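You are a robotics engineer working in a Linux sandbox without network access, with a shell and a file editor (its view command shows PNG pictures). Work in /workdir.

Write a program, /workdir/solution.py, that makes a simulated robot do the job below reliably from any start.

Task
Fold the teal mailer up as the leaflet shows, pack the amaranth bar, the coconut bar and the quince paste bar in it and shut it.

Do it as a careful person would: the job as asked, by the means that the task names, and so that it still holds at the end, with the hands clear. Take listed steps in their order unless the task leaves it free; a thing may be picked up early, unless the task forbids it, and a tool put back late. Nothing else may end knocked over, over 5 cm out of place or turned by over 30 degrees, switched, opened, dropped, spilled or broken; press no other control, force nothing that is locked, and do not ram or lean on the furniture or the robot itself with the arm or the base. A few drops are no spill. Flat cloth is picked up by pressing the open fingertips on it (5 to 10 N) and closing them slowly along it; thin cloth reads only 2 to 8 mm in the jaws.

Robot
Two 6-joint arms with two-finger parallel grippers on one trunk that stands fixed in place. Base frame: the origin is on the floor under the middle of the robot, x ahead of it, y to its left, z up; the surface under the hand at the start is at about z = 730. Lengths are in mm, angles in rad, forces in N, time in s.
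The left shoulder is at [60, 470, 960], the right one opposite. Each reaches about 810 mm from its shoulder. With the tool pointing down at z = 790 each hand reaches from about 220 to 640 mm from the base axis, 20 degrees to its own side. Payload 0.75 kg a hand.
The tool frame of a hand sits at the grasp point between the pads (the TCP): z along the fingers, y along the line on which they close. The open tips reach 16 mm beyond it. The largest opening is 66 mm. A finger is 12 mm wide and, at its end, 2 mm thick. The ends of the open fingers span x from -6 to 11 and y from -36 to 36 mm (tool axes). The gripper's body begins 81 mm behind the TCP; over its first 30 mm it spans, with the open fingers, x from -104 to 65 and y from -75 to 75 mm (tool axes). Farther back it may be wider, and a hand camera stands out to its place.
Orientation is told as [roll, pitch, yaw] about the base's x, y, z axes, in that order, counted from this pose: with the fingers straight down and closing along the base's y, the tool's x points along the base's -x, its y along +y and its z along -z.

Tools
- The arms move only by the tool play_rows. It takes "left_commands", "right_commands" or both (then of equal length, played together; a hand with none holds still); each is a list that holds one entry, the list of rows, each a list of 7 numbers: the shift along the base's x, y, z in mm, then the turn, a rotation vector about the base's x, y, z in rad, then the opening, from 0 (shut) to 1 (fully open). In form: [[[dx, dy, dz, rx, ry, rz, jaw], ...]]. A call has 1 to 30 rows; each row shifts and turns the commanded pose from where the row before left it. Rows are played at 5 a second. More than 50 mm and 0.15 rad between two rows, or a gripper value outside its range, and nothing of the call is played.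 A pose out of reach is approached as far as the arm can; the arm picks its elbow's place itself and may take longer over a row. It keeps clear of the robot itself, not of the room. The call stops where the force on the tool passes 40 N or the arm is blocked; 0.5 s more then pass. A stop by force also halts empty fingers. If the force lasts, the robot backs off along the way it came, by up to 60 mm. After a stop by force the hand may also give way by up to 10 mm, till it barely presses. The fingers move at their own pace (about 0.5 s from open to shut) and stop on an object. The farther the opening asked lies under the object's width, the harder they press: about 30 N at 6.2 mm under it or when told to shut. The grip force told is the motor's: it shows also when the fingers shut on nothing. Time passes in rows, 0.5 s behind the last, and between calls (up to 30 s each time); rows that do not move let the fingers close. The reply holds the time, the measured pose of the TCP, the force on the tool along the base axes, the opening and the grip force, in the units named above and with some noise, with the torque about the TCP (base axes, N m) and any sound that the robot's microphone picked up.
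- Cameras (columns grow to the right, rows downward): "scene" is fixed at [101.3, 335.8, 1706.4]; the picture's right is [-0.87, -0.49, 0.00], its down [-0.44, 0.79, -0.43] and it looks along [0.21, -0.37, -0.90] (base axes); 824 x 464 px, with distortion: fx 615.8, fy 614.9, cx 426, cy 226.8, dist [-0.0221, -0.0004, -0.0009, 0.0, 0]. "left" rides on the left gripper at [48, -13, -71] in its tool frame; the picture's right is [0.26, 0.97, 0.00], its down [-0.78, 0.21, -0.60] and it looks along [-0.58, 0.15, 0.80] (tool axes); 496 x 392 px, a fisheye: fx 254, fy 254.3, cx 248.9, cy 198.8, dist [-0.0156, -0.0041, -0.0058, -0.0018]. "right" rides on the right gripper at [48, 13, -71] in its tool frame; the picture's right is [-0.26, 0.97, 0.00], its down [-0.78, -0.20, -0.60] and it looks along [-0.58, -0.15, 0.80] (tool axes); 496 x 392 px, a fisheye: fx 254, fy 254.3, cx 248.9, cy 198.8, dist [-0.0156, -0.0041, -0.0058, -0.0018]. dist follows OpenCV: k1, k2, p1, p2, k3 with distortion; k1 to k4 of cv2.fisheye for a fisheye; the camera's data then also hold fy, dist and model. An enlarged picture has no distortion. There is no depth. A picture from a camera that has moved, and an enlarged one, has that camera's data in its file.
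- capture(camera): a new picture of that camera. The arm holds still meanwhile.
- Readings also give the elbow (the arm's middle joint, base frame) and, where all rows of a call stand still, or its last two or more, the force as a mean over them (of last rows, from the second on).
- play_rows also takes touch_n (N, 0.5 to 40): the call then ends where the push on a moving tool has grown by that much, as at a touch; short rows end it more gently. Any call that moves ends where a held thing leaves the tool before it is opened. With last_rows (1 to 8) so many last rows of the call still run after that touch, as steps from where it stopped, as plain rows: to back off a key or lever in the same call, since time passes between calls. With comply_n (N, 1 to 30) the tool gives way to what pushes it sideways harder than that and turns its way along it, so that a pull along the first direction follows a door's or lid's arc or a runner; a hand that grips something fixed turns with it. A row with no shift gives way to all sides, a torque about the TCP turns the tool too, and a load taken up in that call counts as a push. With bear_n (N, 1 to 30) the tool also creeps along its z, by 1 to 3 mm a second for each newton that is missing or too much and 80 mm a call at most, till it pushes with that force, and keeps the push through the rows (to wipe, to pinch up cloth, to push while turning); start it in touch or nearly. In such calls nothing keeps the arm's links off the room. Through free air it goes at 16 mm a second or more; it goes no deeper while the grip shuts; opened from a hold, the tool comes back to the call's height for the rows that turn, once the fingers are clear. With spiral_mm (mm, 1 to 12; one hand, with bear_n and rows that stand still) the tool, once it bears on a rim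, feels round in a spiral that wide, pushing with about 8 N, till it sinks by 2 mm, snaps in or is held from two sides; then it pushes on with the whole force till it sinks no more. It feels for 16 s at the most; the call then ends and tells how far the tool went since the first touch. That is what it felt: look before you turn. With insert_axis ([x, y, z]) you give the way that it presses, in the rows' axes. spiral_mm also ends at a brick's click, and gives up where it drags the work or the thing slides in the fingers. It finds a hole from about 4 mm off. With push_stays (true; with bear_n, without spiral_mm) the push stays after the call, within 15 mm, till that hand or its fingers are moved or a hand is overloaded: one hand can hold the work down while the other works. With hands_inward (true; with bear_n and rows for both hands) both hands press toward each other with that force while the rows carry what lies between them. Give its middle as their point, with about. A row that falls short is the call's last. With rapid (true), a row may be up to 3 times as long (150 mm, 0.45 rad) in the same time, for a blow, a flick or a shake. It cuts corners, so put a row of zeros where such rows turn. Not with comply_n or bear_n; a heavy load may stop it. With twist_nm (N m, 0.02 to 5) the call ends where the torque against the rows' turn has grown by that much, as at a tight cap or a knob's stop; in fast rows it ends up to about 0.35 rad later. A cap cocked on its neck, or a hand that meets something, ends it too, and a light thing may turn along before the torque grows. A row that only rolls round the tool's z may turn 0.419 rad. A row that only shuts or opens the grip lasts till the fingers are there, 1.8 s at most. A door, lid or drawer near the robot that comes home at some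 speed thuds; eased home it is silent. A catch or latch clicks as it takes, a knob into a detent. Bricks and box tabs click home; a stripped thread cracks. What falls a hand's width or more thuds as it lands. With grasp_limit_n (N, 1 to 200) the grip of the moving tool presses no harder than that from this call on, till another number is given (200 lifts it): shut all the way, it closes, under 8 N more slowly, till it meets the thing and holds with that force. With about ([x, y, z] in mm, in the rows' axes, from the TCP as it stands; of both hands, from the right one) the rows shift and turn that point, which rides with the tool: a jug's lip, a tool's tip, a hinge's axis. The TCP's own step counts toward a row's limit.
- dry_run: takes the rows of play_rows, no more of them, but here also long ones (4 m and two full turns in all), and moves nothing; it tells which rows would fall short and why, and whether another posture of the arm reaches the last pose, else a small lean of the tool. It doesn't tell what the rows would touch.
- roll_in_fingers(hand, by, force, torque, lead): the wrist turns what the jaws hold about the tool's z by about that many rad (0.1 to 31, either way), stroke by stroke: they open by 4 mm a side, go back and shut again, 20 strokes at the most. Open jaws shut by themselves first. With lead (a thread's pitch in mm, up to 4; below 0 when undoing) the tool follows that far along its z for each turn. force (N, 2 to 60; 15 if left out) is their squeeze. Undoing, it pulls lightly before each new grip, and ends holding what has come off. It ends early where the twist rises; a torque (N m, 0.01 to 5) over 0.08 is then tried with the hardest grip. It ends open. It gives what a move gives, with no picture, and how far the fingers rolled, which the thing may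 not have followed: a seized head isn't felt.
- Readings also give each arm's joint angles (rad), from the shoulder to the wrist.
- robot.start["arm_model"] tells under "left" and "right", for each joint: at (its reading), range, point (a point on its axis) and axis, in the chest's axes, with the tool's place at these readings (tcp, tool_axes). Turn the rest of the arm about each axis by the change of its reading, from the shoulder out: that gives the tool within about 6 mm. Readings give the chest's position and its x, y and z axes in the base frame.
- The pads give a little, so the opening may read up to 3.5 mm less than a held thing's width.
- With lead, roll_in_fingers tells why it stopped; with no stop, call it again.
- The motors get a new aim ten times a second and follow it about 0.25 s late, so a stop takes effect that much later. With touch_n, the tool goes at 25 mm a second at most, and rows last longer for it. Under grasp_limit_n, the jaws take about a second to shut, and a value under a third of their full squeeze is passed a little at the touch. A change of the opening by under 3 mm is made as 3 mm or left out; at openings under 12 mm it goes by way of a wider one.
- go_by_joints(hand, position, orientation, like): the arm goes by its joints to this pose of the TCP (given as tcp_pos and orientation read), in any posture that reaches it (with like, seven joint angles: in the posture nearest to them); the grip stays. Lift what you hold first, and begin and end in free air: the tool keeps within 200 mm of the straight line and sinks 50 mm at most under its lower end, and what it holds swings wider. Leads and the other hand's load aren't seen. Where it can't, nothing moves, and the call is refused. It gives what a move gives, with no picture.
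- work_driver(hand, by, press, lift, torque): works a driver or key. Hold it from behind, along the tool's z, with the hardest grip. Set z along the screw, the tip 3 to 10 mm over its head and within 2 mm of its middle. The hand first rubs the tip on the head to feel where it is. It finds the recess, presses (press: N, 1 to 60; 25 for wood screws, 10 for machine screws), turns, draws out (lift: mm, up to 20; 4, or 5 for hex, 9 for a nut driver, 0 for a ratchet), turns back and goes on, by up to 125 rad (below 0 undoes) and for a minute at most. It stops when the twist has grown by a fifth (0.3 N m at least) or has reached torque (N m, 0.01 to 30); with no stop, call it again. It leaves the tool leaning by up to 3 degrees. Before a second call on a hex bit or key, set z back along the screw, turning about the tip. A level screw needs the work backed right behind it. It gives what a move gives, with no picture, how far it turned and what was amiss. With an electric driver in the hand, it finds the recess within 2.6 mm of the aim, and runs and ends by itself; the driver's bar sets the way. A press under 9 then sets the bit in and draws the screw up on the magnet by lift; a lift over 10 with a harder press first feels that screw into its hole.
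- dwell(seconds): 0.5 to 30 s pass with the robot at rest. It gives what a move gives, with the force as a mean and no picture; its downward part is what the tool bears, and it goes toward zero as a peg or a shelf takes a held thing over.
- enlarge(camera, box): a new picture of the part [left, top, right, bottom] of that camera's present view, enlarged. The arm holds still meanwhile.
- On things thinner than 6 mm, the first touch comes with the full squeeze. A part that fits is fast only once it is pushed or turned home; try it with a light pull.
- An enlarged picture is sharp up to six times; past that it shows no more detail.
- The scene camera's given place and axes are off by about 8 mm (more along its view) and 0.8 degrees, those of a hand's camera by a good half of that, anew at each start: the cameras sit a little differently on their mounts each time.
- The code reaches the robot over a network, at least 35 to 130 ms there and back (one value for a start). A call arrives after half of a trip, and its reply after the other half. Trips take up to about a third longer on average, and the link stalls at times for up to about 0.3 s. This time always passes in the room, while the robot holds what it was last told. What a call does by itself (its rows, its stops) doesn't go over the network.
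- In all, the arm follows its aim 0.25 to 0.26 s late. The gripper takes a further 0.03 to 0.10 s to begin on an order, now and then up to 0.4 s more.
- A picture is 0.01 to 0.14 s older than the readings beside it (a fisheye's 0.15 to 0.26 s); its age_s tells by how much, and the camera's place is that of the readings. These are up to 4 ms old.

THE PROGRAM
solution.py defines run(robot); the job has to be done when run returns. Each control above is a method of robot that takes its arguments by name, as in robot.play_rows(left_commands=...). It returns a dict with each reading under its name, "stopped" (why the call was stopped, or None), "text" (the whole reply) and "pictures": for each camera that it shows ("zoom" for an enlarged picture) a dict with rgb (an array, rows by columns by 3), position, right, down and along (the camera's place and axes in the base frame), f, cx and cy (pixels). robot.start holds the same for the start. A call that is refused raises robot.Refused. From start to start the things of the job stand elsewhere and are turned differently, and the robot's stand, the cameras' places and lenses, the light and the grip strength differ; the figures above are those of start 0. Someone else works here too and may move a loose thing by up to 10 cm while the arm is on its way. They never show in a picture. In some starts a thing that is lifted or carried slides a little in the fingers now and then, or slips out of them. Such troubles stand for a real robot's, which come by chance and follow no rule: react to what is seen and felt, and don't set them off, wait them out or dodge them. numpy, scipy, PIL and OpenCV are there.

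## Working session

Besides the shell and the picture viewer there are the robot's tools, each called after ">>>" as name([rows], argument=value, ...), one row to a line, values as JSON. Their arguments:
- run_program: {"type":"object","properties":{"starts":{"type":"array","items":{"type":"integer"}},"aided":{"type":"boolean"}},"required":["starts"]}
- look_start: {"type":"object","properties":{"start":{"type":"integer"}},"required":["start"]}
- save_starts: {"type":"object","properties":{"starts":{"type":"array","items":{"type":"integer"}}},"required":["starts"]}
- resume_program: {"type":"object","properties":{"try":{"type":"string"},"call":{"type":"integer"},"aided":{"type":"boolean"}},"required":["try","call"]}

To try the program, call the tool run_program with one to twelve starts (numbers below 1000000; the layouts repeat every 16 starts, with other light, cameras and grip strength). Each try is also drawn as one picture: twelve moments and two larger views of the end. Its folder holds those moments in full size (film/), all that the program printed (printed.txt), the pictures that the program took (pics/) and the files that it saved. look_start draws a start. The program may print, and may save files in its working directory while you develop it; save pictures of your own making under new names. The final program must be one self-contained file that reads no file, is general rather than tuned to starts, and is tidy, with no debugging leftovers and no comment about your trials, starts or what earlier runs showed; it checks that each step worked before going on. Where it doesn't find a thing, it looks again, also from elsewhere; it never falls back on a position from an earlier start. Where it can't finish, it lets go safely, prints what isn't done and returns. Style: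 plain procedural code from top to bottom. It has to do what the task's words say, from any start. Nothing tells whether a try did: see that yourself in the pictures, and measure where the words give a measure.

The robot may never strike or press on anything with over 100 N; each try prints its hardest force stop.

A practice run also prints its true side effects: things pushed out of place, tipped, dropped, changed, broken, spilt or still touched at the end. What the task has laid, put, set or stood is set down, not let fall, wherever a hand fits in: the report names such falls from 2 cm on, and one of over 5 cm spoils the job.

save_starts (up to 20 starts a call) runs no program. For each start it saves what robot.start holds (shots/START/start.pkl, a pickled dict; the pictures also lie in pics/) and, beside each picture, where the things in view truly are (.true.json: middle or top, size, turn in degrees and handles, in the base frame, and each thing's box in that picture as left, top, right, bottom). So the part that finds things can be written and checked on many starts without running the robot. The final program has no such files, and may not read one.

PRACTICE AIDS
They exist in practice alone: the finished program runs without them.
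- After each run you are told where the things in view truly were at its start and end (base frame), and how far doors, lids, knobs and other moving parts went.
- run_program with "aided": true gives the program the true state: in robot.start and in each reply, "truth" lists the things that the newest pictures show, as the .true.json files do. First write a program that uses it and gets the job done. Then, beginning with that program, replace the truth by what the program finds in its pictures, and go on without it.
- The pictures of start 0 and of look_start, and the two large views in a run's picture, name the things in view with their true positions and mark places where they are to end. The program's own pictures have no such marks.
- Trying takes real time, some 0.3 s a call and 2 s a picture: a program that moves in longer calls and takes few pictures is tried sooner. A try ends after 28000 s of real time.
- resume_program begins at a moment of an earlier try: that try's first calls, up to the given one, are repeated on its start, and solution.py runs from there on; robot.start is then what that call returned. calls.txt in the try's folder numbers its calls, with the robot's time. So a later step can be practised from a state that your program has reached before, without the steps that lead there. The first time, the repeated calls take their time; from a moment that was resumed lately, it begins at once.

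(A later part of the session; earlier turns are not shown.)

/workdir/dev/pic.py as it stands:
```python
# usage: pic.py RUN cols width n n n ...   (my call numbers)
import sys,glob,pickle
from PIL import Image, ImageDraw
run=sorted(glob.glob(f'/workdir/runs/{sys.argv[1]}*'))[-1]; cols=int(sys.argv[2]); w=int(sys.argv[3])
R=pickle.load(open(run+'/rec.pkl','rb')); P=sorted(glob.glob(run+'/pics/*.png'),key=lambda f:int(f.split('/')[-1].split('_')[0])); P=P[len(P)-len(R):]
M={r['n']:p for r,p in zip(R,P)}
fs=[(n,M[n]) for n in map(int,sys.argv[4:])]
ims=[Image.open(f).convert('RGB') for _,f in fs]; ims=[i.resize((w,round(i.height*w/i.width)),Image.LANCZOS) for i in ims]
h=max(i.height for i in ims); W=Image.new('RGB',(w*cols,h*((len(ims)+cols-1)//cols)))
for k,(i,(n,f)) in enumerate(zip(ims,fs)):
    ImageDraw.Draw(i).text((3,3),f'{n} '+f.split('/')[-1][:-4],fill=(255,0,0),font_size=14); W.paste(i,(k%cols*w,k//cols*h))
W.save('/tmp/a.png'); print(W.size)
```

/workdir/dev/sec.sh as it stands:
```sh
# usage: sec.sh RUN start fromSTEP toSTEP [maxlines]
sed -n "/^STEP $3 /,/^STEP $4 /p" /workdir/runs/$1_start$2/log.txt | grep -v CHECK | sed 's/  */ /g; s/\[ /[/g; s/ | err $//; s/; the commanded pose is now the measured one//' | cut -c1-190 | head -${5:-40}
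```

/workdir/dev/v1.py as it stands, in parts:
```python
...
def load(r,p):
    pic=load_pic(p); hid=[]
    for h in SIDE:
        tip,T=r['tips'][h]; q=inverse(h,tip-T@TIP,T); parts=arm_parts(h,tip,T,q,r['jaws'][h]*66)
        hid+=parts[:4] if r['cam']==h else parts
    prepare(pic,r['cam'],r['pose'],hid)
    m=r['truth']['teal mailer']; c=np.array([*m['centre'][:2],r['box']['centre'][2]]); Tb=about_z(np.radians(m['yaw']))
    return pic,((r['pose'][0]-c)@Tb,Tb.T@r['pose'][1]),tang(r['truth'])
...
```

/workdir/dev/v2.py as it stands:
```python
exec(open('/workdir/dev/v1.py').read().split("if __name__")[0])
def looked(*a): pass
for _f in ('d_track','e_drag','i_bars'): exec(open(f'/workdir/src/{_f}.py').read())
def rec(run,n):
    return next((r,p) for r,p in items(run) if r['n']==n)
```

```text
truly, at the end (base frame, mm): teal mailer middle [374.0, -37.0, 731.0], turned -89.0 degrees; amaranth bar middle [372.0, -46.0, 773.0], turned -89.0 degrees; teal mailer inside top [378.0, -37.0, 733.0], turned -89.0 degrees; coconut bar middle [371.0, -42.0, 757.0], turned -89.0 degrees; quince paste bar middle [372.0, -41.0, 741.0], turned -89.0 degrees; folded t-shirt middle [383.0, -435.0, 761.0], turned -89.0 degrees; folded t-shirt middle [375.0, -443.0, 740.0], turned -91.0 degrees; teal mailer right wall top middle [375.0, -117.0, 791.0], turned to 84.0 degrees (shut 90.0, open 0.0); teal mailer left wall top middle [373.0, 44.0, 791.0], turned to 85.1 degrees (shut 90.0, open 0.0); teal mailer right outer wall middle [375.0, -120.0, 761.0], turned to 89.6 degrees (shut 90.0, open 0.0); teal mailer right front ear middle [345.0, -117.0, 760.0], turned to 89.4 degrees (shut 90.0, open 0.0); teal mailer right inner wall middle [375.0, -113.0, 763.0], turned to 95.3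 degrees (shut 90.0, open 0.0); teal mailer right lid wing middle [376.0, -105.0, 767.0], turned to 98.4 degrees (shut 90.0, open 0.0); teal mailer left outer wall middle [373.0, 47.0, 761.0], turned to 89.5 degrees (shut 90.0, open 0.0); teal mailer right back ear middle [403.0, -116.0, 759.0], turned to 89.5 degrees (shut 90.0, open 0.0); teal mailer left front ear middle [343.0, 43.0, 760.0], turned to 89.4 degrees (shut 90.0, open 0.0)
truly, parts that move: teal mailer front wall turns from 90 (shut) to 0 (open) degrees: 0 at the start, 0 to 139.4 on the way, 89.1 at the end; teal mailer right front ear turns from 90 (shut) to 0 (open) degrees: -0 at the start, -9.6 to 145.3 on the way, 89.4 at the end; teal mailer right outer wall turns from 90 (shut) to 0 (open) degrees: -0 at the start, -0 to 90.5 on the way, 89.6 at the end; teal mailer left lid wing turns from 90 (shut) to 0 (open) degrees: 0 at the start, 0 to 152.7 on the way, 91.2 at the end; teal mailer back wall turns from 90 (shut) to 0 (open) degrees: -0 at the start, -0 to 94.3 on the way, 90.6 at the end; teal mailer left front ear turns from 90 (shut) to 0 (open) degrees: -0 at the start, -9.6 to 146.5 on the way, 89.4 at the end; teal mailer left outer wall turns from 90 (shut) to 0 (open) degrees: -0 at the start, -0 to 90.5 on the way, 89.5 at the end; teal mailer right wall top turns from 90 (shut) to 0 (open) degrees: -0 at the start, -0.1 to 98.8 on the way, 84 at the end

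start 182: the program ran to its end; ended at 1177 s after 617 calls; force stops 0; side effects: none; picture: runs/082_start182/film.png
truly, at the start (base frame, mm): teal mailer middle [335.0, -59.0, 731.0], turned -71.0 degrees; amaranth bar middle [461.0, 186.0, 738.0], turned 88.0 degrees; teal mailer inside top [339.0, -57.0, 733.0], turned -71.0 degrees; coconut bar middle [308.0, 216.0, 738.0], turned -100.0 degrees; quince paste bar middle [589.0, 168.0, 738.0], turned 136.0 degrees; teal mailer right outer wall middle [372.0, -166.0, 731.0], turned to -0.0 degrees (shut 90.0, open 0.0); teal mailer front wall middle [259.0, -85.0, 731.0], turned to 0.0 degrees (shut 90.0, open 0.0); teal mailer right front ear middle [293.0, -181.0, 731.0], turned to -0.0 degrees (shut 90.0, open 0.0); teal mailer right wall top middle [383.0, -197.0, 731.0], turned to -0.0 degrees (shut 90.0, open 0.0); teal mailer back wall middle [412.0, -32.0, 731.0], turned to -0.0 degrees (shut 90.0, open 0.0); teal mailer right back ear middle [444.0, -130.0, 731.0], turned to 0.0 degrees (shut 90.0, open 0.0); teal mailer right inner wall middle [393.0, -227.0, 731.0], turned to -0.0 degrees (shut 90.0, open 0.0); teal mailer left outer wall middle [299.0, 48.0, 731.0], turned to -0.0 degrees (shut 90.0, open 0.0); teal mailer left front ear middle [227.0, 12.0, 731.0], turned to -0.0 degrees (shut 90.0, open 0.0); teal mailer left inner wall middle [278.0, 109.0, 731.0], turned to -0.0 degrees (shut 90.0, open 0.0); teal mailer left back ear middle [377.0, 64.0, 731.0], turned to 0.0 degrees (shut 90.0, open 0.0)
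truly, at the end (base frame, mm): teal mailer middle [379.0, -32.0, 731.0], turned -89.0 degrees; amaranth bar middle [380.0, -39.0, 741.0], turned 91.0 degrees; teal mailer inside top [383.0, -32.0, 733.0], turned -89.0 degrees; coconut bar middle [378.0, -33.0, 757.0], turned -89.0 degrees; quince paste bar middle [378.0, -36.0, 773.0], turned 90.0 degrees; folded t-shirt middle [383.0, -385.0, 761.0], turned -89.0 degrees; folded t-shirt middle [375.0, -393.0, 740.0], turned -91.0 degrees; teal mailer right wall top middle [380.0, -112.0, 791.0], turned to 82.2 degrees (shut 90.0, open 0.0); teal mailer left wall top middle [378.0, 49.0, 791.0], turned to 81.9 degrees (shut 90.0, open 0.0); teal mailer right outer wall middle [380.0, -115.0, 761.0], turned to 89.6 degrees (shut 90.0, open 0.0); teal mailer right front ear middle [351.0, -112.0, 760.0], turned to 89.4 degrees (shut 90.0, open 0.0); teal mailer right inner wall middle [380.0, -108.0, 763.0], turned to 97.1 degrees (shut 90.0, open 0.0); teal mailer left outer wall middle [378.0, 52.0, 761.0], turned to 89.6 degrees (shut 90.0, open 0.0); teal mailer right lid wing middle [381.0, -100.0, 767.0], turned to 100.0 degrees (shut 90.0, open 0.0); teal mailer left front ear middle [349.0, 48.0, 760.0], turned to 89.4 degrees (shut 90.0, open 0.0); teal mailer left inner wall middle [378.0, 45.0, 763.0], turned to 97.3 degrees (shut 90.0, open 0.0)
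truly, parts that move: teal mailer right outer wall turns from 90 (shut) to 0 (open) degrees: -0 at the start, -0 to 90.5 on the way, 89.6 at the end; teal mailer front wall turns from 90 (shut) to 0 (open) degrees: 0 at the start, 0 to 140 on the way, 89.1 at the end; teal mailer right front ear turns from 90 (shut) to 0 (open) degrees: -0 at the start, -10.9 to 151.4 on the way, 89.4 at the end; teal mailer right wall top turns from 90 (shut) to 0 (open) degrees: -0 at the start, -0.1 to 98.5 on the way, 82.2 at the end; teal mailer back wall turns from 90 (shut) to 0 (open) degrees: -0 at the start, -0 to 93.9 on the way, 89.4 at the end; teal mailer right back ear turns from 90 (shut) to 0 (open) degrees: 0 at the start, -1.2 to 147 on the way, 89.5 at the end; teal mailer right inner wall turns from 90 (shut) to 0 (open) degrees: -0 at the start, -0 to 109 on the way, 97.1 at the end; teal mailer left outer wall turns from 90 (shut) to 0 (open) degrees: -0 at the start, -0 to 90.7 on the way, 89.6 at the end
pack the first bar: the quince paste bar has been moved

start 185: the program ran to its end; ended at 1220 s after 669 calls; force stops 0; side effects: none; picture: runs/082_start185/film.png
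truly, at the start (base frame, mm): teal mailer middle [394.0, -193.0, 731.0], turned -84.0 degrees; amaranth bar middle [535.0, 47.0, 738.0], turned 80.0 degrees; teal mailer inside top [398.0, -193.0, 733.0], turned -84.0 degrees; coconut bar middle [418.0, 49.0, 738.0], turned -9.0 degrees; quince paste bar middle [642.0, 87.0, 738.0], turned 117.0 degrees; teal mailer left inner wall middle [375.0, -16.0, 731.0], turned to -0.0 degrees (shut 90.0, open 0.0); teal mailer left wall top middle [378.0, -48.0, 731.0], turned to -0.0 degrees (shut 90.0, open 0.0); teal mailer left outer wall middle [382.0, -81.0, 731.0], turned to -0.0 degrees (shut 90.0, open 0.0); teal mailer left front ear middle [304.0, -100.0, 731.0], turned to -0.0 degrees (shut 90.0, open 0.0); teal mailer left back ear middle [462.0, -83.0, 731.0], turned to 0.0 degrees (shut 90.0, open 0.0); teal mailer front wall middle [314.0, -202.0, 731.0], turned to 0.0 degrees (shut 90.0, open 0.0); teal mailer right front ear middle [325.0, -304.0, 731.0], turned to -0.0 degrees (shut 90.0, open 0.0); teal mailer right outer wall middle [406.0, -306.0, 731.0], turned to -0.0 degrees (shut 90.0, open 0.0); teal mailer back wall middle [474.0, -185.0, 731.0], turned to -0.0 degrees (shut 90.0, open 0.0); teal mailer right wall top middle [409.0, -338.0, 731.0], turned to -0.0 degrees (shut 90.0, open 0.0); teal mailer right back ear middle [484.0, -287.0, 731.0], turned to 0.0 degrees (shut 90.0, open 0.0)
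truly, at the end (base frame, mm): teal mailer middle [376.0, -35.0, 731.0], turned -90.0 degrees; amaranth bar middle [378.0, -44.0, 757.0], turned 91.0 degrees; teal mailer inside top [380.0, -35.0, 733.0], turned -90.0 degrees; coconut bar middle [374.0, -40.0, 741.0], turned -90.0 degrees; quince paste bar middle [374.0, -38.0, 773.0], turned 90.0 degrees; teal mailer right wall top middle [376.0, -115.0, 791.0], turned to 84.3 degrees (shut 90.0, open 0.0); folded t-shirt middle [433.0, -485.0, 761.0], turned -89.0 degrees; teal mailer left wall top middle [376.0, 45.0, 791.0], turned to 85.2 degrees (shut 90.0, open 0.0); teal mailer right outer wall middle [376.0, -119.0, 761.0], turned to 89.6 degrees (shut 90.0, open 0.0); teal mailer right front ear middle [346.0, -115.0, 760.0], turned to 89.4 degrees (shut 90.0, open 0.0); teal mailer right inner wall middle [376.0, -111.0, 763.0], turned to 94.9 degrees (shut 90.0, open 0.0); teal mailer right lid wing middle [377.0, -104.0, 767.0], turned to 98.0 degrees (shut 90.0, open 0.0); folded t-shirt middle [425.0, -493.0, 740.0], turned -91.0 degrees; teal mailer left outer wall middle [376.0, 49.0, 761.0], turned to 89.5 degrees (shut 90.0, open 0.0); teal mailer left front ear middle [346.0, 45.0, 760.0], turned to 89.4 degrees (shut 90.0, open 0.0); teal mailer left inner wall middle [376.0, 41.0, 762.0], turned to 94.1 degrees (shut 90.0, open 0.0)
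truly, parts that move: teal mailer left inner wall turns from 90 (shut) to 0 (open) degrees: -0 at the start, -0 to 109.4 on the way, 94.1 at the end; teal mailer left wall top turns from 90 (shut) to 0 (open) degrees: -0 at the start, -0.4 to 94.2 on the way, 85.2 at the end; teal mailer left outer wall turns from 90 (shut) to 0 (open) degrees: -0 at the start, -0 to 90.6 on the way, 89.5 at the end; teal mailer left front ear turns from 90 (shut) to 0 (open) degrees: -0 at the start, -8.9 to 151 on the way, 89.4 at the end; teal mailer left back ear turns from 90 (shut) to 0 (open) degrees: 0 at the start, -8.8 to 154.1 on the way, 90 at the end; teal mailer front wall turns from 90 (shut) to 0 (open) degrees: 0 at the start, 0 to 139.1 on the way, 89.1 at the end; teal mailer right front ear turns from 90 (shut) to 0 (open) degrees: -0 at the start, -8.9 to 153.6 on the way, 89.4 at the end; teal mailer right outer wall turns from 90 (shut) to 0 (open) degrees: -0 at the start, -0.1 to 90.5 on the way, 89.6 at the end
pack the third bar: the quince paste bar has been moved

start 187: the program ran to its end; ended at 1201 s after 610 calls; force stops 0; side effects: none; picture: runs/082_start187/film.png
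truly, at the start (base frame, mm): teal mailer middle [365.0, -45.0, 731.0], turned -114.0 degrees; amaranth bar middle [546.0, 122.0, 738.0], turned -85.0 degrees; teal mailer inside top [369.0, -46.0, 733.0], turned -114.0 degrees; coconut bar middle [341.0, 176.0, 738.0], turned -9.0 degrees; quince paste bar middle [637.0, 127.0, 738.0], turned 133.0 degrees; teal mailer right back ear middle [395.0, -171.0, 731.0], turned to 0.0 degrees (shut 90.0, open 0.0); teal mailer right outer wall middle [319.0, -148.0, 731.0], turned to -0.0 degrees (shut 90.0, open 0.0); teal mailer back wall middle [439.0, -78.0, 731.0], turned to -0.0 degrees (shut 90.0, open 0.0); teal mailer right lid wing middle [473.0, -196.0, 731.0], turned to 0.0 degrees (shut 90.0, open 0.0); teal mailer right wall top middle [305.0, -178.0, 731.0], turned to -0.0 degrees (shut 90.0, open 0.0); teal mailer lid middle [511.0, -111.0, 731.0], turned to -0.0 degrees (shut 90.0, open 0.0); teal mailer right inner wall middle [292.0, -207.0, 731.0], turned to -0.0 degrees (shut 90.0, open 0.0); teal mailer right front ear middle [250.0, -105.0, 731.0], turned to -0.0 degrees (shut 90.0, open 0.0); teal mailer front wall middle [292.0, -11.0, 731.0], turned to 0.0 degrees (shut 90.0, open 0.0); teal mailer left back ear middle [480.0, 16.0, 731.0], turned to 0.0 degrees (shut 90.0, open 0.0); teal mailer tuck flap middle [580.0, -142.0, 731.0], turned to -0.0 degrees (shut 90.0, open 0.0)
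truly, at the end (base frame, mm): teal mailer middle [378.0, -29.0, 732.0], turned -90.0 degrees; amaranth bar middle [376.0, -36.0, 741.0], turned -90.0 degrees; teal mailer inside top [382.0, -29.0, 733.0], turned -90.0 degrees; coconut bar middle [379.0, -38.0, 757.0], turned -90.0 degrees; quince paste bar middle [377.0, -40.0, 773.0], turned 90.0 degrees; folded t-shirt middle [433.0, -435.0, 761.0], turned -89.0 degrees; folded t-shirt middle [425.0, -443.0, 740.0], turned -91.0 degrees; teal mailer right wall top middle [379.0, -110.0, 791.0], turned to 84.4 degrees (shut 90.0, open 0.0); teal mailer left wall top middle [378.0, 51.0, 790.0], turned to 94.8 degrees (shut 90.0, open 0.0); teal mailer right outer wall middle [379.0, -113.0, 761.0], turned to 89.5 degrees (shut 90.0, open 0.0); teal mailer right front ear middle [349.0, -110.0, 760.0], turned to 89.4 degrees (shut 90.0, open 0.0); teal mailer right inner wall middle [379.0, -106.0, 762.0], turned to 94.8 degrees (shut 90.0, open 0.0); teal mailer right lid wing middle [380.0, -99.0, 767.0], turned to 96.4 degrees (shut 90.0, open 0.0); teal mailer right back ear middle [407.0, -109.0, 759.0], turned to 89.5 degrees (shut 90.0, open 0.0); teal mailer left outer wall middle [378.0, 54.0, 761.0], turned to 89.6 degrees (shut 90.0, open 0.0); teal mailer left front ear middle [348.0, 51.0, 760.0], turned to 89.4 degrees (shut 90.0, open 0.0)
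truly, parts that move: teal mailer right back ear turns from 90 (shut) to 0 (open) degrees: 0 at the start, -1.2 to 149.7 on the way, 89.5 at the end; teal mailer right outer wall turns from 90 (shut) to 0 (open) degrees: -0 at the start, -0 to 90.5 on the way, 89.5 at the end; teal mailer back wall turns from 90 (shut) to 0 (open) degrees: -0 at the start, -0 to 93.7 on the way, 90.8 at the end; teal mailer right lid wing turns from 90 (shut) to 0 (open) degrees: 0 at the start, 0 to 162.1 on the way, 96.4 at the end; teal mailer right wall top turns from 90 (shut) to 0 (open) degrees: -0 at the start, -0.7 to 98.6 on the way, 84.4 at the end; teal mailer lid turns from 90 (shut) to 0 (open) degrees: -0 at the start, -82.8 to 91.4 on the way, 91.3 at the end; teal mailer right inner wall turns from 90 (shut) to 0 (open) degrees: -0 at the start, -0 to 108.9 on the way, 94.8 at the end; teal mailer right front ear turns from 90 (shut) to 0 (open) degrees: -0 at the start, -8.4 to 140.5 on the way, 89.4 at the end

start 188: the program ran to its end; ended at 1210 s after 604 calls; force stops 0; side effects: none; picture: runs/082_start188/film.png
truly, at the start (base frame, mm): teal mailer middle [313.0, -87.0, 731.0], turned -76.0 degrees; amaranth bar middle [416.0, 150.0, 738.0], turned 25.0 degrees; teal mailer inside top [317.0, -86.0, 733.0], turned -76.0 degrees; coconut bar middle [271.0, 211.0, 738.0], turned -177.0 degrees; quince paste bar middle [523.0, 119.0, 738.0], turned -54.0 degrees; teal mailer right outer wall middle [341.0, -197.0, 731.0], turned to -0.0 degrees (shut 90.0, open 0.0); teal mailer back wall middle [392.0, -67.0, 731.0], turned to -0.0 degrees (shut 90.0, open 0.0); teal mailer right back ear middle [415.0, -167.0, 731.0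], turned to 0.0 degrees (shut 90.0, open 0.0); teal mailer front wall middle [235.0, -107.0, 731.0], turned to 0.0 degrees (shut 90.0, open 0.0); teal mailer right wall top middle [349.0, -229.0, 731.0], turned to -0.0 degrees (shut 90.0, open 0.0); teal mailer right front ear middle [261.0, -206.0, 731.0], turned to -0.0 degrees (shut 90.0, open 0.0); teal mailer right inner wall middle [357.0, -260.0, 731.0], turned to -0.0 degrees (shut 90.0, open 0.0); teal mailer lid middle [469.0, -48.0, 731.0], turned to -0.0 degrees (shut 90.0, open 0.0); teal mailer left inner wall middle [270.0, 85.0, 731.0], turned to -0.0 degrees (shut 90.0, open 0.0); teal mailer right lid wing middle [492.0, -139.0, 731.0], turned to 0.0 degrees (shut 90.0, open 0.0); teal mailer left outer wall middle [286.0, 22.0, 731.0], turned to -0.0 degrees (shut 90.0, open 0.0)
truly, at the end (base frame, mm): teal mailer middle [378.0, -32.0, 731.0], turned -89.0 degrees; teal mailer inside top [382.0, -32.0, 733.0], turned -89.0 degrees; coconut bar middle [376.0, -34.0, 741.0], turned 90.0 degrees; folded t-shirt middle [333.0, -385.0, 761.0], turned -89.0 degrees; folded t-shirt middle [325.0, -393.0, 740.0], turned -91.0 degrees; teal mailer right wall top middle [380.0, -112.0, 791.0], turned to 85.5 degrees (shut 90.0, open 0.0); teal mailer left wall top middle [377.0, 48.0, 791.0], turned to 82.4 degrees (shut 90.0, open 0.0); teal mailer right outer wall middle [380.0, -115.0, 761.0], turned to 89.5 degrees (shut 90.0, open 0.0); teal mailer right front ear middle [351.0, -113.0, 760.0], turned to 89.4 degrees (shut 90.0, open 0.0); teal mailer right inner wall middle [380.0, -108.0, 762.0], turned to 93.8 degrees (shut 90.0, open 0.0); teal mailer right lid wing middle [381.0, -101.0,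 767.0], turned to 96.4 degrees (shut 90.0, open 0.0); teal mailer right back ear middle [408.0, -111.0, 759.0], turned to 89.5 degrees (shut 90.0, open 0.0); teal mailer left outer wall middle [377.0, 52.0, 761.0], turned to 89.6 degrees (shut 90.0, open 0.0); teal mailer left front ear middle [348.0, 48.0, 760.0], turned to 89.4 degrees (shut 90.0, open 0.0); teal mailer left inner wall middle [377.0, 45.0, 763.0], turned to 96.8 degrees (shut 90.0, open 0.0); teal mailer left lid wing middle [378.0, 40.0, 767.0], turned to 91.7 degrees (shut 90.0, open 0.0)
truly, parts that move: teal mailer right outer wall turns from 90 (shut) to 0 (open) degrees: -0 at the start, -0 to 90.5 on the way, 89.5 at the end; teal mailer back wall turns from 90 (shut) to 0 (open) degrees: -0 at the start, -0 to 93.7 on the way, 90.7 at the end; teal mailer right back ear turns from 90 (shut) to 0 (open) degrees: 0 at the start, -1.1 to 146 on the way, 89.5 at the end; teal mailer front wall turns from 90 (shut) to 0 (open) degrees: 0 at the start, 0 to 138.5 on the way, 89.1 at the end; teal mailer right wall top turns from 90 (shut) to 0 (open) degrees: -0 at the start, -0.8 to 98.6 on the way, 85.5 at the end; teal mailer right front ear turns from 90 (shut) to 0 (open) degrees: -0 at the start, -7.7 to 144.2 on the way, 89.4 at the end; teal mailer right inner wall turns from 90 (shut) to 0 (open) degrees: -0 at the start, -0 to 108.5 on the way, 93.8 at the end; teal mailer lid turns from 90 (shut) to 0 (open) degrees: -0 at the start, -80.7 to 91.4 on the way, 91.3 at the end

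start 189: the program ran to its end; ended at 1353 s after 695 calls; force stops 0; side effects: none; picture: runs/082_start189/film.png
truly, at the start (base frame, mm): teal mailer middle [391.0, -138.0, 731.0], turned -117.0 degrees; amaranth bar middle [449.0, 93.0, 738.0], turned 7.0 degrees; teal mailer inside top [394.0, -140.0, 733.0], turned -117.0 degrees; coconut bar middle [302.0, 123.0, 738.0], turned -92.0 degrees; quince paste bar middle [443.0, 161.0, 738.0], turned -13.0 degrees; teal mailer front wall middle [319.0, -102.0, 731.0], turned to 0.0 degrees (shut 90.0, open 0.0); teal mailer right front ear middle [274.0, -194.0, 731.0], turned to -0.0 degrees (shut 90.0, open 0.0); teal mailer left inner wall middle [471.0, 20.0, 731.0], turned to -0.0 degrees (shut 90.0, open 0.0); teal mailer left front ear middle [366.0, -11.0, 731.0], turned to -0.0 degrees (shut 90.0, open 0.0); teal mailer right outer wall middle [340.0, -239.0, 731.0], turned to -0.0 degrees (shut 90.0, open 0.0); teal mailer left outer wall middle [442.0, -38.0, 731.0], turned to -0.0 degrees (shut 90.0, open 0.0); teal mailer left wall top middle [457.0, -8.0, 731.0], turned to -0.0 degrees (shut 90.0, open 0.0); teal mailer back wall middle [463.0, -175.0, 731.0], turned to -0.0 degrees (shut 90.0, open 0.0); teal mailer right wall top middle [325.0, -269.0, 731.0], turned to -0.0 degrees (shut 90.0, open 0.0); teal mailer right back ear middle [415.0, -266.0, 731.0], turned to 0.0 degrees (shut 90.0, open 0.0); teal mailer left back ear middle [508.0, -83.0, 731.0], turned to 0.0 degrees (shut 90.0, open 0.0)
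truly, at the end (base frame, mm): teal mailer middle [376.0, -38.0, 731.0], turned -89.0 degrees; teal mailer inside top [380.0, -38.0, 733.0], turned -89.0 degrees; folded t-shirt middle [383.0, -435.0, 761.0], turned -89.0 degrees; folded t-shirt middle [375.0, -443.0, 740.0], turned -91.0 degrees; teal mailer right wall top middle [377.0, -118.0, 791.0], turned to 81.6 degrees (shut 90.0, open 0.0); teal mailer left wall top middle [374.0, 42.0, 791.0], turned to 85.3 degrees (shut 90.0, open 0.0); teal mailer right outer wall middle [378.0, -121.0, 761.0], turned to 89.6 degrees (shut 90.0, open 0.0); teal mailer right front ear middle [348.0, -118.0, 760.0], turned to 89.4 degrees (shut 90.0, open 0.0); teal mailer right inner wall middle [377.0, -114.0, 763.0], turned to 97.6 degrees (shut 90.0, open 0.0); teal mailer right lid wing middle [378.0, -107.0, 767.0], turned to 97.6 degrees (shut 90.0, open 0.0); teal mailer left outer wall middle [374.0, 46.0, 761.0], turned to 89.5 degrees (shut 90.0, open 0.0); teal mailer left front ear middle [344.0, 42.0, 760.0], turned to 89.4 degrees (shut 90.0, open 0.0); teal mailer left inner wall middle [374.0, 39.0, 762.0], turned to 94.0 degrees (shut 90.0, open 0.0); teal mailer left lid wing middle [375.0, 32.0, 767.0], turned to 96.1 degrees (shut 90.0, open 0.0); teal mailer lid middle [376.0, -38.0, 788.0], turned to 91.3 degrees (shut 90.0, open 0.0); teal mailer front wall middle [324.0, -39.0, 761.0], turned to 89.1 degrees (shut 90.0, open 0.0)
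truly, parts that move: teal mailer front wall turns from 90 (shut) to 0 (open) degrees: 0 at the start, 0 to 139.5 on the way, 89.1 at the end; teal mailer right front ear turns from 90 (shut) to 0 (open) degrees: -0 at the start, -9.7 to 143.6 on the way, 89.4 at the end; teal mailer left inner wall turns from 90 (shut) to 0 (open) degrees: -0 at the start, -0 to 109.4 on the way, 94 at the end; teal mailer left front ear turns from 90 (shut) to 0 (open) degrees: -0 at the start, -9.7 to 148.4 on the way, 89.4 at the end; teal mailer right outer wall turns from 90 (shut) to 0 (open) degrees: -0 at the start, -0 to 90.5 on the way, 89.6 at the end; teal mailer left outer wall turns from 90 (shut) to 0 (open) degrees: -0 at the start, -0 to 90.8 on the way, 89.5 at the end; teal mailer left wall top turns from 90 (shut) to 0 (open) degrees: -0 at the start, -0.1 to 94 on the way, 85.3 at the end; teal mailer back wall turns from 90 (shut) to 0 (open) degrees: -0 at the start, -0 to 93.9 on the way, 91.3 at the end
shut the lid: something is in the way of the lid

start 191: the program ran to its end; ended at 1151 s after 608 calls; force stops 0; side effects: none; picture: runs/082_start191/film.png
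truly, at the start (base frame, mm): teal mailer middle [295.0, -45.0, 731.0], turned -120.0 degrees; amaranth bar middle [446.0, 204.0, 738.0], turned -85.0 degrees; teal mailer inside top [299.0, -47.0, 733.0], turned -120.0 degrees; coconut bar middle [249.0, 225.0, 738.0], turned -98.0 degrees; quince paste bar middle [563.0, 185.0, 738.0], turned 134.0 degrees; teal mailer left inner wall middle [383.0, 110.0, 731.0], turned to -0.0 degrees (shut 90.0, open 0.0); teal mailer front wall middle [225.0, -5.0, 731.0], turned to 0.0 degrees (shut 90.0, open 0.0); teal mailer back wall middle [366.0, -85.0, 731.0], turned to -0.0 degrees (shut 90.0, open 0.0); teal mailer left outer wall middle [351.0, 54.0, 731.0], turned to -0.0 degrees (shut 90.0, open 0.0); teal mailer left wall top middle [368.0, 82.0, 731.0], turned to -0.0 degrees (shut 90.0, open 0.0); teal mailer right outer wall middle [239.0, -143.0, 731.0], turned to -0.0 degrees (shut 90.0, open 0.0); teal mailer left front ear middle [277.0, 84.0, 731.0], turned to -0.0 degrees (shut 90.0, open 0.0); teal mailer left back ear middle [415.0, 5.0, 731.0], turned to 0.0 degrees (shut 90.0, open 0.0); teal mailer right front ear middle [175.0, -94.0, 731.0], turned to -0.0 degrees (shut 90.0, open 0.0); teal mailer right back ear middle [314.0, -173.0, 731.0], turned to 0.0 degrees (shut 90.0, open 0.0); teal mailer right wall top middle [223.0, -171.0, 731.0], turned to -0.0 degrees (shut 90.0, open 0.0)
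truly, at the end (base frame, mm): teal mailer middle [377.0, -35.0, 731.0], turned -89.0 degrees; amaranth bar middle [377.0, -39.0, 757.0], turned -88.0 degrees; teal mailer inside top [381.0, -35.0, 733.0], turned -89.0 degrees; quince paste bar middle [376.0, -42.0, 741.0], turned 91.0 degrees; folded t-shirt middle [333.0, -385.0, 761.0], turned -89.0 degrees; folded t-shirt middle [325.0, -393.0, 740.0], turned -91.0 degrees; teal mailer right wall top middle [378.0, -116.0, 791.0], turned to 80.8 degrees (shut 90.0, open 0.0); teal mailer left wall top middle [375.0, 45.0, 791.0], turned to 82.4 degrees (shut 90.0, open 0.0); teal mailer right outer wall middle [378.0, -119.0, 761.0], turned to 89.6 degrees (shut 90.0, open 0.0); teal mailer right front ear middle [348.0, -116.0, 760.0], turned to 89.4 degrees (shut 90.0, open 0.0); teal mailer right inner wall middle [378.0, -112.0, 763.0], turned to 98.4 degrees (shut 90.0, open 0.0); teal mailer right lid wing middle [379.0, -105.0, 767.0], turned to 97.1 degrees (shut 90.0, open 0.0); teal mailer right back ear middle [406.0, -115.0, 759.0], turned to 89.5 degrees (shut 90.0, open 0.0); teal mailer left outer wall middle [375.0, 48.0, 761.0], turned to 89.6 degrees (shut 90.0, open 0.0); teal mailer left front ear middle [346.0, 44.0, 760.0], turned to 89.4 degrees (shut 90.0, open 0.0); teal mailer left inner wall middle [376.0, 41.0, 763.0], turned to 96.8 degrees (shut 90.0, open 0.0)
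truly, parts that move: teal mailer left inner wall turns from 90 (shut) to 0 (open) degrees: -0 at the start, -0 to 108.1 on the way, 96.8 at the end; teal mailer front wall turns from 90 (shut) to 0 (open) degrees: 0 at the start, 0 to 139.1 on the way, 89.1 at the end; teal mailer back wall turns from 90 (shut) to 0 (open) degrees: -0 at the start, -0 to 92.8 on the way, 90.5 at the end; teal mailer left outer wall turns from 90 (shut) to 0 (open) degrees: -0 at the start, -0 to 90.5 on the way, 89.6 at the end; teal mailer left wall top turns from 90 (shut) to 0 (open) degrees: -0 at the start, -0.1 to 93.8 on the way, 82.4 at the end; teal mailer right outer wall turns from 90 (shut) to 0 (open) degrees: -0 at the start, -0.1 to 90.5 on the way, 89.6 at the end; teal mailer left front ear turns from 90 (shut) to 0 (open) degrees: -0 at the start, -8.9 to 146.4 on the way, 89.4 at the end; teal mailer left back ear turns from 90 (shut) to 0 (open) degrees: 0 at the start, -7.4 to 154.5 on the way, 89.5 at the end
```

```bash
cd /workdir; cat > dev/fin.py <<'E'
import sys,glob,pickle
for d in sorted(glob.glob(f'/workdir/runs/{sys.argv[1]}_*')):
    R=pickle.load(open(d+'/rec.pkl','rb')); T=R[-1]['truth']
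    print(d.split('/')[-1],*[(n[:3],[round(v) for v in T[n]['centre']],T[n]['tilt']) for n in T if n.endswith('bar')], 'lid',T['teal mailer lid']['now'])
E
python3 dev/fin.py 082; for s in 43 163 174 177 180 181 182 185 187 188 189 191; do sh dev/sec.sh 082 $s 22 23 7 | grep -E 'holding|tipped' | head -2 | cut -c1-150; done; sh dev/sec.sh 082 189 22 23 60 | cut -c1-200
```

```text
082_start163 ('ama', [377, -41, 757], 0) ('coc', [375, -36, 773], 0) ('qui', [376, -35, 741], 0) lid 91.4
082_start174 ('ama', [369, -38, 757], 0) ('coc', [367, -35, 741], 0) ('qui', [371, -40, 773], 0) lid 91.4
082_start177 ('ama', [381, -48, 773], 0) ('coc', [378, -41, 741], 0) ('qui', [381, -42, 757], 0) lid 91.3
082_start180 ('ama', [373, -43, 757], 0) ('coc', [370, -44, 741], 0) ('qui', [372, -43, 773], 0) lid 91.3
082_start181 ('ama', [372, -46, 773], 0) ('coc', [371, -42, 757], 0) ('qui', [372, -41, 741], 0) lid 91.4
082_start182 ('ama', [380, -39, 741], 0) ('coc', [378, -33, 757], 0) ('qui', [378, -36, 773], 0) lid 91.3
082_start185 ('ama', [378, -44, 757], 0) ('coc', [374, -40, 741], 0) ('qui', [374, -38, 773], 0) lid 91.3
082_start187 ('ama', [376, -36, 741], 0) ('coc', [379, -38, 757], 0) ('qui', [377, -40, 773], 0) lid 91.3
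082_start188 ('ama', [378, -39, 757], 0) ('coc', [376, -34, 741], 0) ('qui', [378, -37, 773], 0) lid 91.3
082_start189 ('ama', [372, -44, 757], 0) ('coc', [371, -49, 773], 0) ('qui', [368, -40, 741], 0) lid 91.3
082_start191 ('ama', [377, -39, 757], 0) ('coc', [379, -42, 773], 0) ('qui', [376, -42, 741], 0) lid 91.3
082_start43 ('ama', [379, -41, 741], 0) ('coc', [383, -34, 757], 0) ('qui', [383, -39, 773], 0) lid 91.3
[580 t=1121] holding Ltop=81 (383,-30,-90,t0) tip [-79 6 66] miss [-2 2 1] F [2 3 24] w 46.7
[585 t=1133] tipped lid=72 (383,-30,-90,t0) tip [42 -17 83] miss [2 1 0] F [-1 2 3] w 0.0
[561 t=1098] holding Ltop=86 (379,-34,-89,t0) tip [-77 3 67] miss [0 -1 2] F [0 3 24] w 45.5
[566 t=1110] tipped lid=70 (379,-34,-89,t0) tip [41 -14 85] miss [1 4 1] F [-1 2 3] w 0.0
[614 t=1159] holding Louter=90 Ltop=84 (372,-31,-88,t0) tip [-79 4 66] miss [-1 0 1] F [0 2 24] w 46.8
[619 t=1170] tipped lid=69 (372,-31,-88,t0) tip [40 -13 87] miss [0 4 2] F [1 3 3] w 0.0
[658 t=1210] holding Ltop=85 Linner=95 (382,-33,-90,t0) tip [-78 4 66] miss [-1 0 1] F [-2 1 22] w 47.4
[663 t=1221] tipped lid=69 (382,-33,-90,t0) tip [39 -14 86] miss [-1 3 2] F [1 3 3] w 0.0
[564 t=1086] holding Ltop=85 (376,-36,-90,t0) tip [-79 6 65] miss [-1 2 1] F [0 0 20] w 46.8
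[569 t=1097] tipped lid=70 (376,-36,-89,t0) tip [41 -14 85] miss [1 3 0] F [0 3 2] w 0.0
[597 t=1104] holding Ltop=85 (374,-36,-89,t0) tip [-78 4 66] miss [0 0 1] F [3 4 22] w 45.2
[602 t=1115] tipped lid=70 (374,-36,-89,t0) tip [40 -16 85] miss [0 2 1] F [0 2 3] w 0.0
[575 t=1090] holding Ltop=82 (380,-31,-89,t0) tip [-79 5 65] miss [-2 1 0] F [2 3 22] w 46.6
[580 t=1101] tipped lid=71 (380,-31,-89,t0) tip [40 -14 85] miss [0 4 1] F [0 3 3] w 0.0
[627 t=1133] holding Ltop=85 (377,-35,-90,t0) tip [-78 3 65] miss [-1 -1 0] F [2 2 23] w 45.2
[632 t=1145] tipped lid=70 (377,-35,-90,t0) tip [40 -15 86] miss [0 3 2] F [1 3 3] w 0.0
[568 t=1111] holding Linner=84 Ltop=95 (379,-30,-90,t0) tip [-77 4 65] miss [1 0 0] F [2 1 20] w 46.8
[573 t=1122] tipped lid=70 (379,-30,-90,t0) tip [39 -16 85] miss [-1 2 0] F [-1 3 3] w 0.0
[562 t=1120] holding Ltop=82 (380,-32,-89,t0) tip [-79 4 65] miss [-2 0 1] F [1 1 21] w 47.1
[567 t=1131] tipped lid=71 (380,-32,-89,t0) tip [40 -17 85] miss [0 1 1] F [0 3 3] w 0.0
[616 t=1196] holding Ltop=86 (371,-38,-89,t0) tip [-79 4 65] miss [-2 0 1] F [0 0 21] w 48.1
[621 t=1208] tipped lid=68 (371,-38,-89,t0) tip [39 -13 87] miss [-1 4 3] F [0 2 3] w 0.0
[566 t=1063] holding Ltop=82 (377,-35,-89,t0) tip [-79 4 65] miss [-1 0 0] F [2 1 21] w 45.2
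[571 t=1075] tipped lid=70 (377,-35,-89,t0) tip [41 -15 86] miss [1 3 2] F [0 2 3] w 0.0
STEP 22 shut the lid
[613 t=1192] look l 118 0.94 [2 -1 1] (371,-38,-89,t0)
[616 t=1196] holding Ltop=86 (371,-38,-89,t0) tip [-79 4 65] miss [-2 0 1] F [0 0 21] w 48.1
[618 t=1199] look r 102 0.95 [1 4 -1] (371,-38,-89,t0)
[621 t=1208] tipped lid=68 (371,-38,-89,t0) tip [39 -13 87] miss [-1 4 3] F [0 2 3] w 0.0
[624 t=1211] look r 193 0.96 [-1 -1 1] (371,-38,-89,t0) back=91 LBear=91 lid=28
[627 t=1217] look r 64 0.63 [-3 4 2] (371,-38,-89,t0) | err lid=-5
[627 t=1217] look r 63 0.58 [4 5 6] (371,-38,-89,t0)
[627 t=1217] look r 65 0.65 [-5 5 3] (371,-38,-89,t0) | err lid=-7
[630 t=1224] lid, lag [1. -1. -1.] LBear=90 lid=38 tuck=86 (371,-39,-89,t0) tip [9 -6 123] miss [-1 1 1] F [-3 4 0] w 42.9
[632 t=1227] lid, lag [2. -0. -1.] lid=47 tuck=91 (372,-38,-89,t0) tip [8 -13 113] miss [-2 1 2] F [-4 4 0] w 40.0
[634 t=1229] lid, lag [2. 0. -2.] lid=55 tuck=102 (374,-38,-89,t0) tip [8 -18 102] miss [-3 0 3] F [-4 3 0] w 32.5
[636 t=1231] lid, lag [1. -3. -6.] lid=59 tuck=99 (376,-38,-89,t0) tip [9 -21 96] miss [-4 3 8] F [1 0 11] w 33.0
[638 t=1233] lid, lag [3. -6. -13.] front=90 lid=60 tuck=100 (376,-38,-89,t0) tip [7 -22 93] miss [-6 8 18] F [6 -1 20] w 34.6
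[638 t=1233] AMISS shut the lid | something is in the way of the lid | at ['shut_lid']
 TEXT 642 stopped in row 8 (right hand): the held thing left the tool
[657 t=1274] look l 151 0.96 [1 2 0] (376,-38,-89,t0) lid=28 tuck=75
[661 t=1278] holding Ltop=85 (376,-38,-89,t0) tip [-79 3 65] miss [-2 0 0] F [2 3 20] w 45.0
[664 t=1284] look r 99 0.99 [0 1 0] (376,-38,-89,t0)
[667 t=1288] lid, lag [1. 0. -2.] lid=37 tuck=83 (376,-38,-89,t0) tip [9 -10 122] miss [-1 0 2] F [-6 5 0] w 45.0
[669 t=1291] lid, lag [1. 0. -2.] lid=43 tuck=100 (376,-38,-89,t0) tip [9 -14 112] miss [-2 0 3] F [-3 4 1] w 39.5
[671 t=1293] lid, lag [1. 1. -2.] lid=50 tuck=115 (376,-38,-89,t0) tip [9 -18 103] miss [-2 -2 4] F [-4 2 1] w 32.0
[673 t=1295] lid, lag [1. 1. 0.] lid=60 tuck=116 (376,-38,-89,t0) tip [9 -23 91] miss [-3 -2 3] F [0 -2 5] w 32.5
[675 t=1297] lid, lag [1. 0. 2.] lid=69 tuck=116 (376,-38,-89,t0) tip [9 -27 79] miss [-4 -2 2] F [0 -2 5] w 32.2
[677 t=1300] lid, lag [-0. -0. 1.] lid=73 tuck=115 (376,-38,-89,t0) tip [10 -29 70] miss [-3 -1 1] F [-1 -1 3] w 33.5
[679 t=1303] lid, lag [-1. -6. -1.] lid=74 tuck=102 (376,-38,-89,t0) tip [11 -38 71] miss [-2 4 3] F [5 -3 3] w 59.0
[681 t=1305] lid, lag [-2. -2. -0.] lid=84 tuck=95 (376,-38,-89,t0) tip [12 -43 61] miss [0 4 2] F [-1 3 4] w 59.0
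[683 t=1306] lid, lag [-2. -0. 0.] lid=91 tuck=88 (376,-38,-89,t0) tip [12 -45 52] miss [0 4 2] F [1 2 4] w 59.0
[685 t=1307] down (376,-38,-89,t0) tip [12 -46 52] miss [0 3 2] F [-2 4 17] w 59.5
[686 t=1307] holding Ltop=85 (376,-38,-89,t0) tip [-82 3 63] miss [-4 -1 -2] F [0 0 20] w 45.0
[689 t=1312] left Ltop=85 (376,-38,-89,t0) tip [-150 -12 124] miss [0 -2 -1] F [2 3 -4] w 45.0
[694 t=1347] look r 249 0.97 [1 1 1] (376,-38,-89,t0)
END [695 t=1353] (376,-38,-89,t0) front=89 RFear=89 Linner=94 LFear=89 Router=90 Louter=90 Ltop=85 back=91 Rtop=82 RBear=90 LBear=90 Rinner=98 Rwing=98 lid=91 Lwing=96 tuck=88
```

```bash
cd /workdir; python3 dev/pic.py 082_start189 3 496 624 627 664; for f in runs/08[12]*/log.txt; do awk -v f=$(basename $(dirname $f)) '/^STEP/{s=$2} / look [lr] /{if($6<.76) print s, f, $4,$5,$6}' $f; done | sort -n | awk '{print $1}' | uniq -c
```

```text
(1488, 392)
      4 5
      5 9
      6 10
      5 12
      1 14
      1 17
     17 22
```

View /tmp/a.png

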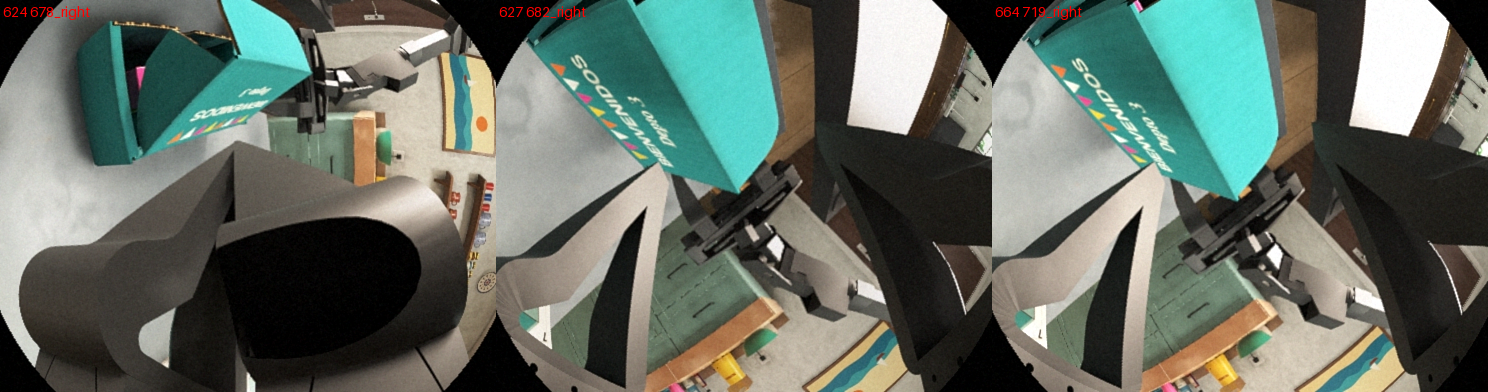

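```bash
cd /workdir; cat dev/w5.py; cat dev/w4.py | head -40
```

```text
exec(open('/workdir/dev/v2.py').read())
import re
_new=without_cast
def _old(rgb,source):
    image = cv2.GaussianBlur(rgb.astype(np.float32), (0, 0), .6)
    grey = (image.min(2) > .8 * image.max(2)) & (image.min(2) > 70) & (image.max(2) < 235)
    cast = np.median(image[grey], 0) if grey.sum() > 2000 else np.ones(3, np.float32)
    return cv2.split(image * cast.mean() / cast)
for run in sys.argv[1:]:
    world.casts={}; log=open(f'/workdir/runs/{run}/log.txt').read()
    looks={int(m[1]) for m in re.finditer(r'\[(\d+) t=\d+\]\s+look ',log)}
    saws={int(m[1]):m[2] for m in re.finditer(r'\[(\d+) t=\d+\]\s+saw (\w+)',log)}
    L=[]; B=[]
    for r,p in items(run):
        if r['pose'] is None or r['cam']=='scene': continue
        if r['n'] not in looks and r['n'] not in saws:
            if r['n']<60: _new(load_pic(p)['rgb'],r['cam'])
            continue
        row=[]; b=[]
        for without_cast in (_old,_new):
            pic,cam,ang=load(r,p); vars(box).update(r['box'])
            if r['n'] in looks:
                tip=r['tips'][r['cam']][0]; piv=(tip-r['box']['centre'])@r['box']['turn']
                seen,a2,n,share=fit_outline(pic,cam,ang,(6,6,3,.015,.015,.03),{k:2 for k in ang if abs(ang[k])>3},pivot=piv); row+=[n,share]
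            if r['n'] in saws:
                name=[k for k in BARS if k.startswith(saws[r['n']])][0]; t=np.array(r['truth'][name]['centre']); pose,mark=bar_in(pic,r['pose'],name,round((t[2]-738)/16))
                b+=[round(mark,2) if pose is None or np.linalg.norm(pose[:2]-t[:2])<20 else -round(mark,2)]
        if row: L.append([r['n']]+row)
        if b: B.append((r['n'],saws[r['n']][0],*map(float,b)))
    L=np.array(L); print(run,'looks',len(L),'mean',L[:,1:].mean(0).round(2),'worse',[(int(l[0]),int(l[1]),int(l[3])) for l in L if l[3]<.85*l[1]],'better',[(int(l[0]),int(l[1]),int(l[3])) for l in L if l[1]<.85*l[3]])
    print('    bars',' '.join(f'{n}{c}:{a}/{b}' for n,c,a,b in B if a or b or 1),flush=True)
exec(open('/workdir/dev/v2.py').read())
def diag(picture, camera, name, level=0):
    bar, colour = BARS[name], bar_colour(picture, name)
    cluttered = np.nan_to_num(1 - bare_table(picture, camera), nan=.4)
    yaws = np.radians(np.arange(0, 180, 10))
    amount, share, yellow = (np.nan_to_num(laid_out(image, picture, camera, table_height() + (level + .7) * BAR_HEIGHT)) for image in (*colour, hue_of(picture) * colour[0]))
    scores = [summed(share.clip(0, .4), frame((86, 35), (62, 19), yaw) - frame((112, 57), (96, 43), yaw)) - .2 * summed(cluttered, frame((135, 85), (115, 65), yaw)) for yaw in yaws]
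    best = np.max(scores, 0) * (np.linalg.norm(GRID - camera[0][:2], axis=2) < 380)
    for cell in map(tuple, np.argwhere((best > .03) & (best == cv2.dilate(best, np.ones((13, 13), np.uint8))))):
        yaw = yaws[np.argmax([score[cell] for score in scores])]
        ends, label = frame((80, 22), (56, 22), yaw), frame((36, 12), (0, 0), yaw)
        end_hue = summed(yellow, ends)[cell] / max(summed(amount, ends)[cell], 1)
        pose, fitting = fit_bar(picture, camera, colour, bar.size, np.array([*GRID[cell], yaw, level * BAR_HEIGHT]))
        print('  ', GRID[cell], round(np.degrees(yaw)), 'best %.2f hue %.2f label %.2f ends %.2f fit %.2f' % (best[cell], end_hue, summed(share, label)[cell], summed(share, ends)[cell], fitting), pose.round(1))
if __name__=='__main__':
  for run,n,name in (('074_start43',482,'amaranth bar'),('074_start43',501,'amaranth bar'),('074_start43',555,'amaranth bar'),('074_start43',585,'coconut bar'),('074_start43',603,'coconut bar')):
    r,p=rec(run,n); pic,cam,ang=load(r,p); vars(box).update(r['box']); print(n,name,r['truth'][name]['centre']); diag(pic,r['pose'],name)
```

```bash
cd /workdir; ls; ls src dev; wc -l src/*.py; cat dev/mk.sh; grep -n '#D' src/*.py | wc -l
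```

```text
__pycache__
dev
geo.py
pics
runs
shots
show.py
solution.py
src
start0
dev:
b0.py
b1.py
base.py
cal_all.pkl
dry.py
e1.py
e10.py
e2.py
e3.py
e4.py
e5.py
e6.py
e7.py
e8.py
e9.py
ed.py
exp.py
exp1.txt
f1.py
f10.py
f11.py
f12.py
f13.py
f14.py
f15.py
f16.py
f17.py
f18.py
f2.py
f3.py
f4.py
f5.py
f6.py
f7.py
f8.py
f9.py
fin.py
g1.py
g2.py
g3.py
g4.py
g5.py
h1.py
h2.py
hand.py
harness.py
kin.py
lay.py
lg.sh
lib.py
lib2.py
mk.sh
model.py
mont.py
mot.py
mot2.py
opt.py
p1.py
p10.py
p11.py
p2.py
p3.py
p4.py
p5.py
p6.py
p7.py
p8.py
p9.py
pic.py
pk.py
pk2.py
pl.py
pl2.py
rect.png
rect.py
rect2.py
sec.sh
src_old
sweep.py
t1.py
t10.py
t11.py
t2.py
t3.py
t4.py
t5.py
t6.py
t7.py
t8.py
t9.py
u1.py
u2.py
u3.py
u4.py
v1.py
v2.py
v3.py
w1.py
w2.py
w3.py
w4.py
w5.py

src:
a_geom.py
b_arm.py
c_see.py
d_track.py
e_drag.py
f_fold.py
g_sides.py
h_lid.py
i_bars.py
j_pack.py
k_main.py
   168 src/a_geom.py
   262 src/b_arm.py
   244 src/c_see.py
   266 src/d_track.py
   101 src/e_drag.py
   204 src/f_fold.py
   278 src/g_sides.py
   137 src/h_lid.py
   123 src/i_bars.py
   317 src/j_pack.py
    74 src/k_main.py
  2174 total
cd /workdir; cat src/[a-y]_*.py dev/harness.py dev/$1.py > solution.py; python3 -m py_compile solution.py
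38
```

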